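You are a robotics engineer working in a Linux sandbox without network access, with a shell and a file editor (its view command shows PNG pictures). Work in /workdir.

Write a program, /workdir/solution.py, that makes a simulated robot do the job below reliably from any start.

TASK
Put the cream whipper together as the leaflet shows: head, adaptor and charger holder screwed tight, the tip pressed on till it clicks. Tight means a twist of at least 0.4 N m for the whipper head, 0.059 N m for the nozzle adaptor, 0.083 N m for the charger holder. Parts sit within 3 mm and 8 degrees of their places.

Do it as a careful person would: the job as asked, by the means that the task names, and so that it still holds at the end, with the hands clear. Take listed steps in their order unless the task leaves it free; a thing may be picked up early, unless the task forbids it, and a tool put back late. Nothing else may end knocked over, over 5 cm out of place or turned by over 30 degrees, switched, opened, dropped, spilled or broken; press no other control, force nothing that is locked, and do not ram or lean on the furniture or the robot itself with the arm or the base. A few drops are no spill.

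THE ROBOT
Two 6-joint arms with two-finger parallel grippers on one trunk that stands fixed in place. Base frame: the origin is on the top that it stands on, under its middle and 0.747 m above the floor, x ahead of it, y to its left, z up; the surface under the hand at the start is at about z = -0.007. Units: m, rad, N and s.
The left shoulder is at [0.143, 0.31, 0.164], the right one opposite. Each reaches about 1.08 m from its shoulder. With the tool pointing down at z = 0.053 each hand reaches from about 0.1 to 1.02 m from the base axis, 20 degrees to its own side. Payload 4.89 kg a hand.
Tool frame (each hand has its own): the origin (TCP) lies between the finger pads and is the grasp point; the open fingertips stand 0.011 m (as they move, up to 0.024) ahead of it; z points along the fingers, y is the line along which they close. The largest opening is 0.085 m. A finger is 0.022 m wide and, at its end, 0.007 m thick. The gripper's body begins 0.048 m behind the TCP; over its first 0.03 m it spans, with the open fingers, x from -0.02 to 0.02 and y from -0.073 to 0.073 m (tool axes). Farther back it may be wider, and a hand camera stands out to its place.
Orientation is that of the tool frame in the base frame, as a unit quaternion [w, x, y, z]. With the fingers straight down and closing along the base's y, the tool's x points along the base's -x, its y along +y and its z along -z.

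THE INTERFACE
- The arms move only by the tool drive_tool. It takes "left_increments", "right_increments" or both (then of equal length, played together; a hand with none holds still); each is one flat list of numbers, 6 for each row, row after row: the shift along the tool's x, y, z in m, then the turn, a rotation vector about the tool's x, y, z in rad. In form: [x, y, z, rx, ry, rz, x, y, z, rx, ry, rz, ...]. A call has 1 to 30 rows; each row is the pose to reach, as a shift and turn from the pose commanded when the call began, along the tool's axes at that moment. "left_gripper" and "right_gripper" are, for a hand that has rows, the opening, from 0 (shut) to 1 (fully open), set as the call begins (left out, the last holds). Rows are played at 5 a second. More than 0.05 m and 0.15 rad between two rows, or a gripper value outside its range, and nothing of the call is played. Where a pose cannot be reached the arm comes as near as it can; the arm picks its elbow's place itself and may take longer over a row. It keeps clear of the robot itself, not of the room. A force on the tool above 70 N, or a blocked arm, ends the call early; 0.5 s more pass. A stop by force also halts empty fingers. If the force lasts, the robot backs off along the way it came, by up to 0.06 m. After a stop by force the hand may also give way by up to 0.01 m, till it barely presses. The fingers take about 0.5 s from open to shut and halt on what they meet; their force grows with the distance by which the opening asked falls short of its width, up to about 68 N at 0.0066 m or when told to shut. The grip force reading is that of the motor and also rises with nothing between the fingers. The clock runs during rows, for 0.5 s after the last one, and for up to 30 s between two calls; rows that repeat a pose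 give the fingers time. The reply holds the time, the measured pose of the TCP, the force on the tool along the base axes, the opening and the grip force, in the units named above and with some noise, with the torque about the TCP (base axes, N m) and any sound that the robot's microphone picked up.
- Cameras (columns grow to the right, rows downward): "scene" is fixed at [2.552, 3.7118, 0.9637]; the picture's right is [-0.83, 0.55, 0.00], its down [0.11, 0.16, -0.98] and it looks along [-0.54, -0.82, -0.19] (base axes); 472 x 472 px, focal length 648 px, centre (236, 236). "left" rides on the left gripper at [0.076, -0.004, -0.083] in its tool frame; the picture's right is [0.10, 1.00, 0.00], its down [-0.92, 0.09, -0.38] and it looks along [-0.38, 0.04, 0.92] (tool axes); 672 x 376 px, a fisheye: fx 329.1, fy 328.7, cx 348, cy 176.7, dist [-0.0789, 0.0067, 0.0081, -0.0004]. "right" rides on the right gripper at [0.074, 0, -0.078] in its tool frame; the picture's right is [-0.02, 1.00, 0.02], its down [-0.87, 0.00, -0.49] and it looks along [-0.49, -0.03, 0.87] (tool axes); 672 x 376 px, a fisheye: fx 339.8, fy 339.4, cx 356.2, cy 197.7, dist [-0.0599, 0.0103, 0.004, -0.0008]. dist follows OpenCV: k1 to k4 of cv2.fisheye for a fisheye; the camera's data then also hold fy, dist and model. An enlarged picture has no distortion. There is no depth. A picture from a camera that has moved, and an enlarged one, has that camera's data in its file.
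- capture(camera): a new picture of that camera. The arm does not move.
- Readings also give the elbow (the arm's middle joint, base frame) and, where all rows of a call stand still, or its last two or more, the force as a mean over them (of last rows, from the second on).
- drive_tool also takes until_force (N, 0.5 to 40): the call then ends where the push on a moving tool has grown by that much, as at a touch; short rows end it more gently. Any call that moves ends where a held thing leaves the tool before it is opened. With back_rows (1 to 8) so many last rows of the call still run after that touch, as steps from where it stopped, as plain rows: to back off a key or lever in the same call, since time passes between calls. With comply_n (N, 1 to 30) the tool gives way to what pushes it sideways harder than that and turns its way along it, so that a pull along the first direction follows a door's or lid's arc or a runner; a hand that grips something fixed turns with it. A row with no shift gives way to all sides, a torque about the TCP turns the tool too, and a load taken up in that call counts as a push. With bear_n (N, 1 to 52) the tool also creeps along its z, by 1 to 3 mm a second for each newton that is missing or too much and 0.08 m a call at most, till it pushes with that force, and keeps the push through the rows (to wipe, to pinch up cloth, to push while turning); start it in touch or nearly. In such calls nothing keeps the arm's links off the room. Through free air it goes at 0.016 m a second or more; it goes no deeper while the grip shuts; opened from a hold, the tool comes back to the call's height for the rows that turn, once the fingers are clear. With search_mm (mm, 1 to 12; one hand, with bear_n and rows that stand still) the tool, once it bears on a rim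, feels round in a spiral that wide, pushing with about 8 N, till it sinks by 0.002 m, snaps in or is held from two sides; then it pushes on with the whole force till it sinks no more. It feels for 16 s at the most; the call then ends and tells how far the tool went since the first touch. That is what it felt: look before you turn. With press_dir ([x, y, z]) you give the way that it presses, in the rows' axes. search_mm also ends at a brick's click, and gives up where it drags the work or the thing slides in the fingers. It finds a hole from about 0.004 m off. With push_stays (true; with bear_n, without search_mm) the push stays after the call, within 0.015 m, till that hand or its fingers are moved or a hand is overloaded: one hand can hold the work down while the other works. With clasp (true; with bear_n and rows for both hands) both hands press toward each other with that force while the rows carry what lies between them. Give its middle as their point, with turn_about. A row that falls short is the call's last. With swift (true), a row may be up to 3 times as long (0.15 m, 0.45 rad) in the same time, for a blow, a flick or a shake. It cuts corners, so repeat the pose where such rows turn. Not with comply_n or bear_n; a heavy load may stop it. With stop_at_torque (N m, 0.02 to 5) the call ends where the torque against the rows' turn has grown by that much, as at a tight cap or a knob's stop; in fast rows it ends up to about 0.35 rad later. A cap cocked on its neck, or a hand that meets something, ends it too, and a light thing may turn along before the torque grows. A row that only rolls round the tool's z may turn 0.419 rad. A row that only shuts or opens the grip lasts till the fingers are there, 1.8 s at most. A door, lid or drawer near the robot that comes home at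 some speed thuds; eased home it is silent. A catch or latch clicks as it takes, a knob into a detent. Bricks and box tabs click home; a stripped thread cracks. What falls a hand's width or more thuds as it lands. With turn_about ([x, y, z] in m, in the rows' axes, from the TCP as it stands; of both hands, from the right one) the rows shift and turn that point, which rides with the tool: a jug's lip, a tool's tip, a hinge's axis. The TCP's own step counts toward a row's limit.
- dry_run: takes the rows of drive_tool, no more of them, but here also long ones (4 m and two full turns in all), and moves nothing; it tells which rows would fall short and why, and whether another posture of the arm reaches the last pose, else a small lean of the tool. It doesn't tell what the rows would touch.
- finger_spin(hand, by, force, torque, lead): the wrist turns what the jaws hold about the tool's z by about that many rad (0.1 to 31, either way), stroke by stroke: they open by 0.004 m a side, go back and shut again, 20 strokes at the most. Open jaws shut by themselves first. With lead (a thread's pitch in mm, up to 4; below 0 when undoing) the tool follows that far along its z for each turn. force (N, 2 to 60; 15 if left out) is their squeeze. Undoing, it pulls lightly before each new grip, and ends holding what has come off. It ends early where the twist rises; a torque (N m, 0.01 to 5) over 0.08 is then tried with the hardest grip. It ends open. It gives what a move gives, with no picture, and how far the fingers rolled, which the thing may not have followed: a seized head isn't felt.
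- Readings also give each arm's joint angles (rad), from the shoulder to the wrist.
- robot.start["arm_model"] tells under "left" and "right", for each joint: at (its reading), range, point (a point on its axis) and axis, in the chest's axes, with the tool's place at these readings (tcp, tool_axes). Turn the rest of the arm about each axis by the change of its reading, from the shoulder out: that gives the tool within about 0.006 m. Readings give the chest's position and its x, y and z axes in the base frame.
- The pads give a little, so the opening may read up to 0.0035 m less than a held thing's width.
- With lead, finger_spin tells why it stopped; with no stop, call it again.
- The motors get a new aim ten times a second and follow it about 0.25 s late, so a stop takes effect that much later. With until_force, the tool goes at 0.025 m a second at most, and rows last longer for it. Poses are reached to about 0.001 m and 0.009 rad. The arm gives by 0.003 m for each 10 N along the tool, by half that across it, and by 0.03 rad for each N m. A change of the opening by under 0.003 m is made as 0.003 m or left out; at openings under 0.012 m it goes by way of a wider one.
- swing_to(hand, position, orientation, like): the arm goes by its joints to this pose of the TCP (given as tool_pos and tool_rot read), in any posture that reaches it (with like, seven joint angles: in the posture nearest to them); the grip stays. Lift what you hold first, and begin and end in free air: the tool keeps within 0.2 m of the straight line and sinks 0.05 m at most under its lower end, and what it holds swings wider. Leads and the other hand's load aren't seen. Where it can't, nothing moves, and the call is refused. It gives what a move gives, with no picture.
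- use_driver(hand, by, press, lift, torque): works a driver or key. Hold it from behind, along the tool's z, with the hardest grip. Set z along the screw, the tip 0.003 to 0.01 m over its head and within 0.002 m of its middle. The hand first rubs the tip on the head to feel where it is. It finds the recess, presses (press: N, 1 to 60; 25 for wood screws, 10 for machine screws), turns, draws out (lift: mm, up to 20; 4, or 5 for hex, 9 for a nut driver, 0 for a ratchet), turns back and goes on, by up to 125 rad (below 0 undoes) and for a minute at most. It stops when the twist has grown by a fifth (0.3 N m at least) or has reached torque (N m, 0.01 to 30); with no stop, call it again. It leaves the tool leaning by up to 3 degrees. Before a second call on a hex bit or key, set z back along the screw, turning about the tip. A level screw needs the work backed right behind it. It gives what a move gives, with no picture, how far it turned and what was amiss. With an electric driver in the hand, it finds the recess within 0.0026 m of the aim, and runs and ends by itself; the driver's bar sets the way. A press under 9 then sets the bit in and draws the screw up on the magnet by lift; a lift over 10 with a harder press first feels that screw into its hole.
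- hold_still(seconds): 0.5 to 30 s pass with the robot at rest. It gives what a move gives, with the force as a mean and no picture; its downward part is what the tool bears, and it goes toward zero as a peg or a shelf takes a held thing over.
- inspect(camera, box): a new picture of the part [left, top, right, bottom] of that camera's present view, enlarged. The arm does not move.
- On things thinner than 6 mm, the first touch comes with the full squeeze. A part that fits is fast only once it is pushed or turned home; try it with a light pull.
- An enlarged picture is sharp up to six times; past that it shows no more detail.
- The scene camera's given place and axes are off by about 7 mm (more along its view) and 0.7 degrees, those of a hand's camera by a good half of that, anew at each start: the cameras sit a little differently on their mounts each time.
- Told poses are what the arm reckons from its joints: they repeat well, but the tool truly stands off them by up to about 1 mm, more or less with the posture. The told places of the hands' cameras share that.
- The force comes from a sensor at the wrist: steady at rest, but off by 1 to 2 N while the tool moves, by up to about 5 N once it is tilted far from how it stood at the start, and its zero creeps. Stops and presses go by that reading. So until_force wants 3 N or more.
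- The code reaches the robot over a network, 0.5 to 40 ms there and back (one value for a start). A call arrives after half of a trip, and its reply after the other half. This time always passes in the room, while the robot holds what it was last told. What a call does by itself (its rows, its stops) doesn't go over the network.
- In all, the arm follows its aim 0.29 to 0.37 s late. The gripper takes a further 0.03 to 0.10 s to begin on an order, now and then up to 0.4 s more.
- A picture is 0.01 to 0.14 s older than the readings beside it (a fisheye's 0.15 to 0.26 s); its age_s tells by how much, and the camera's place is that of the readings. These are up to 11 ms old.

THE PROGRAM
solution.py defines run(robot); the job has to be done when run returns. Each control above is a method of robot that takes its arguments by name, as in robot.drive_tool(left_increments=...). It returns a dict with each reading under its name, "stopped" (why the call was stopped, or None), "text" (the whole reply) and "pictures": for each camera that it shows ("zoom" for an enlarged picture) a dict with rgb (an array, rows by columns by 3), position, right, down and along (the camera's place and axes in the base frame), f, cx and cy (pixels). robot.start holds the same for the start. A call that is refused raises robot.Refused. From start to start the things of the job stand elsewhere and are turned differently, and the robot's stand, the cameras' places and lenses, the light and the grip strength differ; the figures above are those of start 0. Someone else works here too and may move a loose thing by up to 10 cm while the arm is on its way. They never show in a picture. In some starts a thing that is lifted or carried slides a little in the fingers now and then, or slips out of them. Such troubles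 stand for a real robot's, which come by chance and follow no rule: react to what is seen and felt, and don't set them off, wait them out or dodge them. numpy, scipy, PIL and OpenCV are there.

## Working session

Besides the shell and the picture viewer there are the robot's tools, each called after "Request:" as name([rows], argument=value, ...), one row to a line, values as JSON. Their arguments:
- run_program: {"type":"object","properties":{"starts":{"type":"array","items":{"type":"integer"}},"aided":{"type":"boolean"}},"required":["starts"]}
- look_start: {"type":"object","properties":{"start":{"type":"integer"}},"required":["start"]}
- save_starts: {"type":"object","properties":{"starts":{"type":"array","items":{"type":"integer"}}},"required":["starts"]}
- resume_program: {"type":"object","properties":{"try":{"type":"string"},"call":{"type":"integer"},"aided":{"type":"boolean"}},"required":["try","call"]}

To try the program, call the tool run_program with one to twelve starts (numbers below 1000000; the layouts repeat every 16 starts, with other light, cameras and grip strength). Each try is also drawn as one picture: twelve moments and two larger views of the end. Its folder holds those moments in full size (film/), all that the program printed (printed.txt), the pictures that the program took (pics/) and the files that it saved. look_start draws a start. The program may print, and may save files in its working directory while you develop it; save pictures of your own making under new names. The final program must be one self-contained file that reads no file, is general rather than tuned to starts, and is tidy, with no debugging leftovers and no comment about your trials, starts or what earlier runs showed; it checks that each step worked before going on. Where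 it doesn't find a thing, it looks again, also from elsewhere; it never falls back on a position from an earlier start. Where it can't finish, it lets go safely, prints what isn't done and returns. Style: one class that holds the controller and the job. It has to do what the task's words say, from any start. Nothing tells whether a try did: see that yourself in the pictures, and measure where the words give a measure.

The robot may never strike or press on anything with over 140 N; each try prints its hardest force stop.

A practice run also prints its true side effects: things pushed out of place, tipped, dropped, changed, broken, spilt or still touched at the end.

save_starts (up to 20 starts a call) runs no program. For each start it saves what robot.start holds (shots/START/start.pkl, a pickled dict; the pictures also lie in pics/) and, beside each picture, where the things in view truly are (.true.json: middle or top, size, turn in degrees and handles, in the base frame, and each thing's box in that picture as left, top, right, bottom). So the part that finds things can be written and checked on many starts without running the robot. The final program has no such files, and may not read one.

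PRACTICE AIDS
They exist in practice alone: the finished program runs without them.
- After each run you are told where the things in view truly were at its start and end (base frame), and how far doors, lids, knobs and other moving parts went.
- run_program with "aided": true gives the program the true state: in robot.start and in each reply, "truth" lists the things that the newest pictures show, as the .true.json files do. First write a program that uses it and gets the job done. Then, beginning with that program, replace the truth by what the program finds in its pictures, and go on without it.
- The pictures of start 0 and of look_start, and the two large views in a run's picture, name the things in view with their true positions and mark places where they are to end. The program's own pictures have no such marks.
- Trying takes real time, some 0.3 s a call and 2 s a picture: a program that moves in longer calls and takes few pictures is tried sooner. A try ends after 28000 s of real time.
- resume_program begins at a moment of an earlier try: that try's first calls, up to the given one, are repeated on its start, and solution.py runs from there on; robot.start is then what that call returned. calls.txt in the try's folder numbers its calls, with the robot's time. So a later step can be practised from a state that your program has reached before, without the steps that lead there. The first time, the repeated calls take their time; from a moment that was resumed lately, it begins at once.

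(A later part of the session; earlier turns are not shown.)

Request:
run_program(starts=[96,98,99,100,101,102,103,104,105,107,108,110], aided=true)

```text
start 96: the program ran to its end; ended at 261 s after 150 calls; force stops 0; side effects: none; picture: runs/067_start96/film.png
truly, at the start (base frame, m): whipper bottle middle [0.237, 0.254, 0.055], turned 110.0 degrees; head gasket middle [0.381, 0.367, -0.002], turned 44.0 degrees; valve piston middle [0.094, 0.23, 0.004], turned -58.0 degrees; gas charger middle [0.301, 0.168, 0.024], turned -29.0 degrees; whipper head middle [0.528, 0.337, 0.013], turned 60.0 degrees; nozzle adaptor middle [0.35, 0.117, 0.003], turned -27.0 degrees; charger holder middle [0.402, 0.275, 0.006], turned -10.0 degrees; piping tip middle [0.024, 0.121, 0.001], turned -152.0 degrees; leaflet middle [0.508, -0.038, 0.13], turned -145.0 degrees
truly, at the end (base frame, m): whipper bottle middle [0.205, -0.034, 0.055], turned 19.0 degrees; head gasket middle [0.381, 0.367, -0.002], turned 44.0 degrees; valve piston middle [0.094, 0.23, 0.004], turned -58.0 degrees; gas charger middle [0.301, 0.168, 0.024], turned -29.0 degrees; whipper head middle [0.528, 0.337, 0.013], turned 60.0 degrees; nozzle adaptor middle [0.35, 0.117, 0.003], turned -27.0 degrees; charger holder middle [0.402, 0.275, 0.006], turned -10.0 degrees; piping tip middle [0.024, 0.121, 0.001], turned -152.0 degrees
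Not done: gasket, head, piston, adaptor, charger, holder, tip not fitted.

start 98: the program ran to its end; ended at 2189 s after 1387 calls; force stops 0; side effects: whipper bottle is still touched; picture: runs/067_start98/film.png
truly, at the start (base frame, m): whipper bottle middle [0.174, -0.05, 0.055], turned 169.0 degrees; head gasket middle [0.218, 0.086, -0.001], turned 171.0 degrees; valve piston middle [0.472, 0.073, 0.005], turned -18.0 degrees; gas charger middle [0.291, 0.095, 0.024], turned -32.0 degrees; whipper head middle [0.392, 0.113, 0.014], turned -67.0 degrees; nozzle adaptor middle [0.106, 0.025, 0.003], turned -166.0 degrees; charger holder middle [0.251, 0.317, 0.006], turned 2.0 degrees; piping tip middle [0.243, -0.054, 0.002], turned 50.0 degrees; leaflet middle [0.616, 0.045, 0.135], turned -85.0 degrees; grey drying board middle [0.341, -0.067, 0.001], turned -56.0 degrees
truly, at the end (base frame, m): whipper bottle middle [0.311, -0.211, 0.055], turned 140.0 degrees; head gasket middle [0.311, -0.212, 0.115], turned 105.0 degrees; valve piston middle [0.323, -0.2, 0.144], turned -88.0 degrees; gas charger middle [0.301, -0.223, 0.161], turned -109.0 degrees; whipper head middle [0.319, -0.22, 0.124], turned -135.0 degrees; nozzle adaptor middle [0.322, -0.2, 0.15], turned -37.0 degrees; charger holder middle [0.3, -0.222, 0.172], turned 131.0 degrees; piping tip middle [0.243, -0.054, 0.002], turned 50.0 degrees; grey drying board middle [0.341, -0.067, 0.001], turned -56.0 degrees; leaflet middle [0.616, 0.045, 0.135], turned -85.0 degrees
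TIME OUT
TIME OUT

start 99: the program ran to its end; ended at 1260 s after 735 calls; force stops 0; side effects: none; picture: runs/067_start99/film.png
truly, at the start (base frame, m): whipper bottle middle [0.232, -0.325, 0.061], turned -85.0 degrees; head gasket middle [0.225, 0.058, 0.004], turned 64.0 degrees; valve piston middle [0.59, -0.388, 0.01], turned 132.0 degrees; gas charger middle [0.372, -0.143, 0.03], turned -156.0 degrees; whipper head middle [0.141, -0.187, 0.019], turned -71.0 degrees; nozzle adaptor middle [0.327, -0.203, 0.009], turned -111.0 degrees; charger holder middle [0.236, -0.103, 0.012], turned -125.0 degrees; piping tip middle [0.315, -0.3, 0.007], turned -33.0 degrees; leaflet middle [0.584, -0.06, 0.136], turned -51.0 degrees; grey drying board middle [0.492, -0.38, 0.027], turned -53.0 degrees
truly, at the end (base frame, m): whipper bottle middle [0.416, -0.352, 0.061], turned -139.0 degrees; head gasket middle [0.416, -0.352, 0.12], turned 41.0 degrees; gas charger middle [0.43, -0.356, 0.167], turned -122.0 degrees; whipper head middle [0.419, -0.341, 0.13], turned -16.0 degrees; nozzle adaptor middle [0.401, -0.347, 0.155], turned -104.0 degrees; charger holder middle [0.236, -0.103, 0.012], turned -125.0 degrees; piping tip middle [0.315, -0.3, 0.007], turned -33.0 degrees
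Not done: charger, holder, tip not fitted.

start 100: the program ran to its end; ended at 1253 s after 654 calls; force stops 1, the hardest at 70 N; side effects: none; picture: runs/067_start100/film.png
truly, at the start (base frame, m): whipper bottle middle [0.486, 0.048, 0.059], turned -116.0 degrees; head gasket middle [0.139, -0.089, 0.003], turned 52.0 degrees; valve piston middle [0.223, -0.036, 0.009], turned -76.0 degrees; gas charger middle [0.336, 0.076, 0.029], turned 50.0 degrees; whipper head middle [0.286, 0.154, 0.018], turned -163.0 degrees; nozzle adaptor middle [0.14, -0.265, 0.008], turned -116.0 degrees; charger holder middle [0.429, 0.273, 0.01], turned 47.0 degrees; piping tip middle [0.364, 0.136, 0.006], turned 10.0 degrees; leaflet middle [0.668, 0.091, 0.128], turned -86.0 degrees; grey drying board middle [0.286, -0.143, 0.006], turned -37.0 degrees
truly, at the end (base frame, m): whipper bottle middle [0.484, 0.047, 0.059], turned -123.0 degrees; head gasket middle [0.485, 0.047, 0.119], turned 54.0 degrees; valve piston middle [0.492, 0.033, 0.148], turned -74.0 degrees; gas charger middle [0.477, 0.06, 0.165], turned 28.0 degrees; whipper head middle [0.474, 0.042, 0.128], turned 119.0 degrees; nozzle adaptor middle [0.492, 0.033, 0.154], turned -127.0 degrees; charger holder middle [0.477, 0.061, 0.171], turned -38.0 degrees; piping tip middle [0.492, 0.034, 0.183], turned -40.0 degrees
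The whipper is put together.

start 101: the program ran to its end; ended at 1144 s after 595 calls; force stops 0; side effects: none; picture: runs/067_start101/film.png
truly, at the start (base frame, m): whipper bottle middle [0.548, -0.268, 0.059], turned -92.0 degrees; head gasket middle [0.231, -0.352, 0.0], turned 62.0 degrees; valve piston middle [0.274, -0.379, 0.007], turned 133.0 degrees; gas charger middle [0.414, -0.123, 0.027], turned -141.0 degrees; whipper head middle [0.231, -0.148, 0.016], turned 24.0 degrees; nozzle adaptor middle [0.133, -0.033, 0.006], turned 37.0 degrees; charger holder middle [0.335, -0.193, 0.008], turned -178.0 degrees; piping tip middle [0.17, -0.252, 0.004], turned 17.0 degrees; leaflet middle [0.527, 0.043, 0.132], turned -32.0 degrees; grey drying board middle [0.451, -0.396, 0.003], turned -17.0 degrees
truly, at the end (base frame, m): whipper bottle middle [0.276, 0.001, 0.059], turned -82.0 degrees; head gasket middle [0.276, 0.001, 0.121], turned -18.0 degrees; valve piston middle [0.262, -0.007, 0.152], turned -167.0 degrees; gas charger middle [0.29, 0.008, 0.169], turned -131.0 degrees; whipper head middle [0.27, 0.012, 0.131], turned 29.0 degrees; nozzle adaptor middle [0.261, -0.007, 0.157], turned -33.0 degrees; charger holder middle [0.29, 0.009, 0.175], turned 45.0 degrees; piping tip middle [0.261, -0.007, 0.188], turned -161.0 degrees
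The whipper is put together.

start 102: the program ran to its end; ended at 1061 s after 539 calls; force stops 0; side effects: none; picture: runs/067_start102/film.png
truly, at the start (base frame, m): whipper bottle middle [0.199, -0.382, 0.06], turned 19.0 degrees; head gasket middle [0.369, -0.323, 0.0], turned 32.0 degrees; valve piston middle [0.216, -0.235, 0.007], turned -161.0 degrees; gas charger middle [0.309, -0.434, 0.028], turned 39.0 degrees; whipper head middle [0.267, -0.066, 0.016], turned -20.0 degrees; nozzle adaptor middle [0.342, -0.248, 0.006], turned -34.0 degrees; charger holder middle [0.404, -0.231, 0.009], turned 143.0 degrees; piping tip middle [0.239, -0.322, 0.004], turned 95.0 degrees; leaflet middle [0.637, -0.155, 0.119], turned -65.0 degrees; grey drying board middle [0.521, -0.436, 0.003], turned -88.0 degrees
truly, at the end (base frame, m): whipper bottle middle [0.202, 0.035, 0.06], turned 67.0 degrees; head gasket middle [0.203, 0.036, 0.123], turned 58.0 degrees; valve piston middle [0.218, 0.031, 0.154], turned -154.0 degrees; gas charger middle [0.187, 0.04, 0.172], turned 73.0 degrees; whipper head middle [0.199, 0.023, 0.133], turned 165.0 degrees; nozzle adaptor middle [0.219, 0.031, 0.16], turned 136.0 degrees; charger holder middle [0.187, 0.039, 0.178], turned 121.0 degrees; piping tip middle [0.219, 0.031, 0.191], turned -30.0 degrees
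The whipper is put together.

start 103: the program ran to its end; ended at 255 s after 152 calls; force stops 0; side effects: none; picture: runs/067_start103/film.png
truly, at the start (base frame, m): whipper bottle middle [0.231, -0.258, 0.063], turned -58.0 degrees; head gasket middle [0.349, -0.381, 0.004], turned -174.0 degrees; valve piston middle [0.402, -0.291, 0.01], turned -25.0 degrees; gas charger middle [0.325, -0.2, 0.031], turned 157.0 degrees; whipper head middle [0.235, -0.118, 0.019], turned -47.0 degrees; nozzle adaptor middle [0.417, -0.489, 0.009], turned -105.0 degrees; charger holder middle [0.106, -0.14, 0.012], turned 107.0 degrees; piping tip middle [0.374, -0.262, 0.007], turned -119.0 degrees; leaflet middle [0.537, 0.004, 0.132], turned -46.0 degrees; grey drying board middle [0.535, -0.372, 0.007], turned 12.0 degrees
truly, at the end (base frame, m): whipper bottle middle [0.239, 0.035, 0.063], turned -24.0 degrees; head gasket middle [0.349, -0.381, 0.004], turned -174.0 degrees; valve piston middle [0.402, -0.291, 0.01], turned -25.0 degrees; gas charger middle [0.325, -0.2, 0.031], turned 157.0 degrees; whipper head middle [0.235, -0.118, 0.019], turned -47.0 degrees; nozzle adaptor middle [0.417, -0.489, 0.009], turned -105.0 degrees; charger holder middle [0.106, -0.14, 0.012], turned 107.0 degrees; piping tip middle [0.374, -0.262, 0.007], turned -119.0 degrees
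Not done: gasket, head, piston, adaptor, charger, holder, tip not fitted.

start 104: the program ran to its end; ended at 1494 s after 781 calls; force stops 0; side effects: none; picture: runs/067_start104/film.png
truly, at the start (base frame, m): whipper bottle middle [0.396, 0.245, 0.061], turned 3.0 degrees; head gasket middle [0.269, 0.161, 0.001], turned 62.0 degrees; valve piston middle [0.428, 0.169, 0.008], turned 143.0 degrees; gas charger middle [0.316, 0.138, 0.028], turned 84.0 degrees; whipper head middle [0.153, 0.007, 0.017], turned -73.0 degrees; nozzle adaptor middle [0.352, 0.158, 0.006], turned 72.0 degrees; charger holder middle [0.065, 0.104, 0.009], turned 92.0 degrees; piping tip middle [0.182, 0.204, 0.004], turned -178.0 degrees; grey drying board middle [0.34, -0.039, 0.004], turned -133.0 degrees; leaflet middle [0.607, 0.249, 0.122], turned -84.0 degrees
truly, at the end (base frame, m): whipper bottle middle [0.379, -0.141, 0.061], turned -65.0 degrees; valve piston middle [0.362, -0.14, 0.156], turned 75.0 degrees; gas charger middle [0.395, -0.143, 0.174], turned 94.0 degrees; whipper head middle [0.38, -0.129, 0.134], turned -5.0 degrees; nozzle adaptor middle [0.362, -0.14, 0.162], turned 3.0 degrees; charger holder middle [0.395, -0.143, 0.18], turned 124.0 degrees; piping tip middle [0.362, -0.14, 0.193], turned 150.0 degrees
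The whipper is put together.

start 105: the program ran to its end; ended at 299 s after 162 calls; force stops 0; side effects: none; picture: runs/067_start105/film.png
truly, at the start (base frame, m): whipper bottle middle [0.316, -0.28, 0.059], turned -36.0 degrees; head gasket middle [0.128, -0.074, 0.002], turned -95.0 degrees; valve piston middle [0.283, -0.209, 0.008], turned 10.0 degrees; gas charger middle [0.573, -0.316, 0.028], turned 153.0 degrees; whipper head middle [0.228, -0.192, 0.017], turned -52.0 degrees; nozzle adaptor middle [0.337, -0.514, 0.007], turned -84.0 degrees; charger holder middle [0.364, -0.104, 0.01], turned 106.0 degrees; piping tip middle [0.269, -0.133, 0.005], turned 95.0 degrees; leaflet middle [0.499, -0.03, 0.131], turned -46.0 degrees; grey drying board middle [0.412, -0.471, 0.005], turned -45.0 degrees
truly, at the end (base frame, m): whipper bottle middle [0.204, 0.105, 0.059], turned 16.0 degrees; head gasket middle [0.128, -0.074, 0.002], turned -95.0 degrees; valve piston middle [0.283, -0.209, 0.008], turned 10.0 degrees; gas charger middle [0.573, -0.316, 0.028], turned 153.0 degrees; whipper head middle [0.228, -0.192, 0.017], turned -52.0 degrees; nozzle adaptor middle [0.337, -0.514, 0.007], turned -84.0 degrees; charger holder middle [0.364, -0.104, 0.01], turned 106.0 degrees; piping tip middle [0.269, -0.133, 0.005], turned 95.0 degrees
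Not done: gasket, head, piston, adaptor, charger, holder, tip not fitted.

start 107: the program ran to its end; ended at 443 s after 231 calls; force stops 0; side effects: none; picture: runs/067_start107/film.png
truly, at the start (base frame, m): whipper bottle middle [0.381, -0.519, 0.063], turned 163.0 degrees; valve piston middle [0.244, -0.372, 0.01], turned 175.0 degrees; gas charger middle [0.259, -0.31, 0.031], turned 62.0 degrees; whipper head middle [0.33, -0.274, 0.02], turned -19.0 degrees; nozzle adaptor middle [0.597, -0.329, 0.009], turned 172.0 degrees; charger holder middle [0.28, -0.144, 0.012], turned 22.0 degrees; piping tip middle [0.52, -0.273, 0.007], turned -26.0 degrees; leaflet middle [0.532, -0.011, 0.125], turned -52.0 degrees; grey drying board middle [0.512, -0.402, 0.007], turned -24.0 degrees
truly, at the end (base frame, m): whipper bottle middle [0.275, 0.034, 0.063], turned -158.0 degrees; head gasket middle [0.162, -0.118, 0.004], turned 2.0 degrees; valve piston middle [0.244, -0.372, 0.01], turned 175.0 degrees; gas charger middle [0.259, -0.31, 0.031], turned 62.0 degrees; whipper head middle [0.33, -0.274, 0.02], turned -19.0 degrees; nozzle adaptor middle [0.597, -0.329, 0.009], turned 172.0 degrees; charger holder middle [0.28, -0.144, 0.012], turned 22.0 degrees; piping tip middle [0.52, -0.273, 0.007], turned -26.0 degrees
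Not done: gasket, head, piston, adaptor, charger, holder, tip not fitted.

start 108: the program ran to its end; ended at 1981 s after 1100 calls; force stops 1, the hardest at 70 N; side effects: none; picture: runs/067_start108/film.png
truly, at the start (base frame, m): whipper bottle middle [0.195, -0.038, 0.054], turned 43.0 degrees; head gasket middle [0.066, -0.265, -0.004], turned -152.0 degrees; valve piston middle [0.294, -0.141, 0.003], turned -95.0 degrees; gas charger middle [0.118, -0.312, 0.0], turned 155.0 degrees; whipper head middle [0.231, -0.122, 0.012], turned 124.0 degrees; nozzle adaptor middle [0.372, -0.181, 0.001], turned -72.0 degrees; charger holder middle [0.195, -0.212, 0.004], turned -73.0 degrees; piping tip middle [0.334, -0.202, 0.0], turned 141.0 degrees; leaflet middle [0.473, 0.029, 0.117], turned -32.0 degrees
truly, at the end (base frame, m): whipper bottle middle [0.132, -0.103, 0.054], turned 38.0 degrees; head gasket middle [0.132, -0.102, 0.115], turned -148.0 degrees; valve piston middle [0.125, -0.088, 0.145], turned -66.0 degrees; gas charger middle [0.138, -0.117, 0.162], turned 46.0 degrees; whipper head middle [0.143, -0.098, 0.124], turned -65.0 degrees; nozzle adaptor middle [0.125, -0.088, 0.151], turned 105.0 degrees; charger holder middle [0.138, -0.117, 0.168], turned 173.0 degrees; piping tip middle [0.306, -0.247, 0.0], turned 63.0 degrees
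Not done: tip not fitted.

start 110: the program ran to its end; ended at 1557 s after 837 calls; force stops 1, the hardest at 75 N; side effects: none; picture: runs/067_start110/film.png
truly, at the start (base frame, m): whipper bottle middle [0.215, -0.394, 0.06], turned 61.0 degrees; head gasket middle [0.29, -0.233, -0.003], turned 30.0 degrees; valve piston middle [0.305, -0.288, 0.004], turned 162.0 degrees; gas charger middle [0.344, -0.392, 0.001], turned -38.0 degrees; whipper head middle [0.22, -0.007, 0.014], turned -85.0 degrees; nozzle adaptor middle [0.141, -0.208, 0.002], turned -158.0 degrees; charger holder middle [0.112, -0.109, 0.005], turned 123.0 degrees; piping tip middle [0.052, -0.285, 0.0], turned 5.0 degrees; leaflet middle [0.494, -0.139, 0.12], turned -49.0 degrees; grey drying board middle [0.419, -0.336, 0.0], turned -29.0 degrees
truly, at the end (base frame, m): whipper bottle middle [0.269, 0.079, 0.06], turned 134.0 degrees; head gasket middle [0.269, 0.079, 0.126], turned 47.0 degrees; valve piston middle [0.285, 0.085, 0.159], turned 168.0 degrees; gas charger middle [0.344, -0.392, 0.001], turned -38.0 degrees; whipper head middle [0.273, 0.067, 0.136], turned -161.0 degrees; nozzle adaptor middle [0.285, 0.085, 0.165], turned 132.0 degrees; charger holder middle [0.112, -0.109, 0.005], turned 123.0 degrees; piping tip middle [0.052, -0.285, 0.0], turned 5.0 degrees
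Not done: adaptor, charger, holder, tip not fitted.
```

```bash
cd /workdir; ls runs | tail -20; cat dev/pr.sh; wc -l src/*.py; for n in 96 103 105 107; do echo "== $n"; grep -n "SETBACK\|=====\|WORKED\|HOME" runs/067_start$n/log.txt | cut -c1-220 | head -30; done
```

```text
060_start18
061_start1
062_start1
063_start18
064_start1
065_start1
066_start1
067_start100
067_start101
067_start102
067_start103
067_start104
067_start105
067_start107
067_start108
067_start110
067_start96
067_start98
067_start99
cmp
#!/bin/bash
cat /workdir/runs/$1/log.txt /workdir/runs/$1/printed.txt 2>/dev/null | sed 's/; the commanded pose[^]]*//; s/drive_tool //; s/stopped in row/STOP/; s/_gripper/_g/; s/\([0-9]\.[0-9]\{4\}\)[0-9]*/\1/g; s/the force on the tool changed by as much as was asked/force/; s/the torque grew by the amount asked/torque/; s/ (left hand)//; s/ (right hand)//; s/{} \[\] //; s/, /,/g' | cut -c1-${2:-260}
  141 src/00_head.py
  387 src/10_robot.py
  272 src/20_vision.py
  321 src/30_find.py
  208 src/40_handle.py
  312 src/45_act.py
  137 src/50_job.py
 1778 total
== 96
12:#104 ===== survey True sim 181s real 250s
23:#131 !! SETBACK RuntimeError('the right arm found no free way') go<steady<bring<add<persist
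24:#133 !! SETBACK RuntimeError('the right arm found no free way') go<steady<bring<add<persist
25:#135 !! SETBACK RuntimeError('the right arm found no free way') go<steady<bring<add<persist
26:#137 !! SETBACK RuntimeError('the right arm found no free way') go<steady<bring<add<persist
27:#139 !! SETBACK RuntimeError('the right arm found no free way') go<steady<bring<add<persist
28:#141 !! SETBACK RuntimeError('the right arm found no free way') go<steady<bring<add<persist
29:#143 !! SETBACK RuntimeError('the right arm found no free way') go<steady<bring<add<persist
30:#145 !! SETBACK RuntimeError('the right arm found no free way') go<steady<bring<add<persist
31:#147 !! SETBACK RuntimeError('the right arm found no free way') go<steady<bring<add<persist
32:#149 !! SETBACK RuntimeError('the right arm found no free way') go<steady<bring<add<persist
33:#149 ===== add gasket False sim 260s real 350s
34:#150 ===== clear_away True sim 261s real 351s
== 103
12:#104 ===== survey True sim 175s real 266s
23:#133 !! SETBACK RuntimeError('the left arm found no free way') go<steady<bring<add<persist
24:#135 !! SETBACK RuntimeError('the left arm found no free way') go<steady<bring<add<persist
25:#137 !! SETBACK RuntimeError('the left arm found no free way') go<steady<bring<add<persist
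26:#139 !! SETBACK RuntimeError('the left arm found no free way') go<steady<bring<add<persist
27:#141 !! SETBACK RuntimeError('the left arm found no free way') go<steady<bring<add<persist
28:#143 !! SETBACK RuntimeError('the left arm found no free way') go<steady<bring<add<persist
29:#145 !! SETBACK RuntimeError('the left arm found no free way') go<steady<bring<add<persist
30:#147 !! SETBACK RuntimeError('the left arm found no free way') go<steady<bring<add<persist
31:#149 !! SETBACK RuntimeError('the left arm found no free way') go<steady<bring<add<persist
32:#151 !! SETBACK RuntimeError('the left arm found no free way') go<steady<bring<add<persist
33:#151 ===== add gasket False sim 254s real 372s
34:#152 ===== clear_away True sim 255s real 373s
== 105
12:#104 ===== survey True sim 182s real 235s
23:#135 !! SETBACK RuntimeError('the left arm found no free way') go<steady<bring<add<persist
24:#137 !! SETBACK RuntimeError('the left arm found no free way') go<steady<bring<add<persist
26:#142 !! SETBACK RuntimeError('the left arm did not get through') follow<travel<go<steady<bring<add<persist
29:#145 !! SETBACK RuntimeError('the left arm found no free way') go<steady<bring<add<persist
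32:#148 !! SETBACK RuntimeError('the left arm found no free way') go<steady<bring<add<persist
35:#151 !! SETBACK RuntimeError('the left arm found no free way') go<steady<bring<add<persist
37:#153 !! SETBACK RuntimeError('the left arm found no free way') go<steady<bring<add<persist
39:#155 !! SETBACK RuntimeError('the left arm found no free way') go<steady<bring<add<persist
41:#157 !! SETBACK RuntimeError('the left arm found no free way') go<steady<bring<add<persist
43:#159 !! SETBACK RuntimeError('the left arm found no free way') go<steady<bring<add<persist
44:#159 ===== add gasket False sim 291s real 375s
47:#162 ===== clear_away True sim 299s real 382s
== 107
12:#105 ===== survey True sim 185s real 282s
26:#135 !! SETBACK RuntimeError('the gasket is no longer where it was') sight<take<relocate<bring<add<persist
30:#182 !! SETBACK RuntimeError('the bottle is no longer where it was') sight<steady<bring<add<persist
33:#204 !! SETBACK RuntimeError('the bottle is no longer where it was') sight<steady<bring<add<persist
35:#217 !! SETBACK RuntimeError('the left arm found no free way') go<steady<bring<add<persist
36:#219 !! SETBACK RuntimeError('the left arm found no free way') go<steady<bring<add<persist
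37:#221 !! SETBACK RuntimeError('the left arm found no free way') go<steady<bring<add<persist
38:#223 !! SETBACK RuntimeError('the left arm found no free way') go<steady<bring<add<persist
39:#225 !! SETBACK RuntimeError('the left arm found no free way') go<steady<bring<add<persist
40:#227 !! SETBACK RuntimeError('the left arm found no free way') go<steady<bring<add<persist
41:#229 !! SETBACK RuntimeError('the left arm found no free way') go<steady<bring<add<persist
42:#229 ===== add gasket False sim 438s real 579s
43:#231 ===== clear_away True sim 443s real 583s
```

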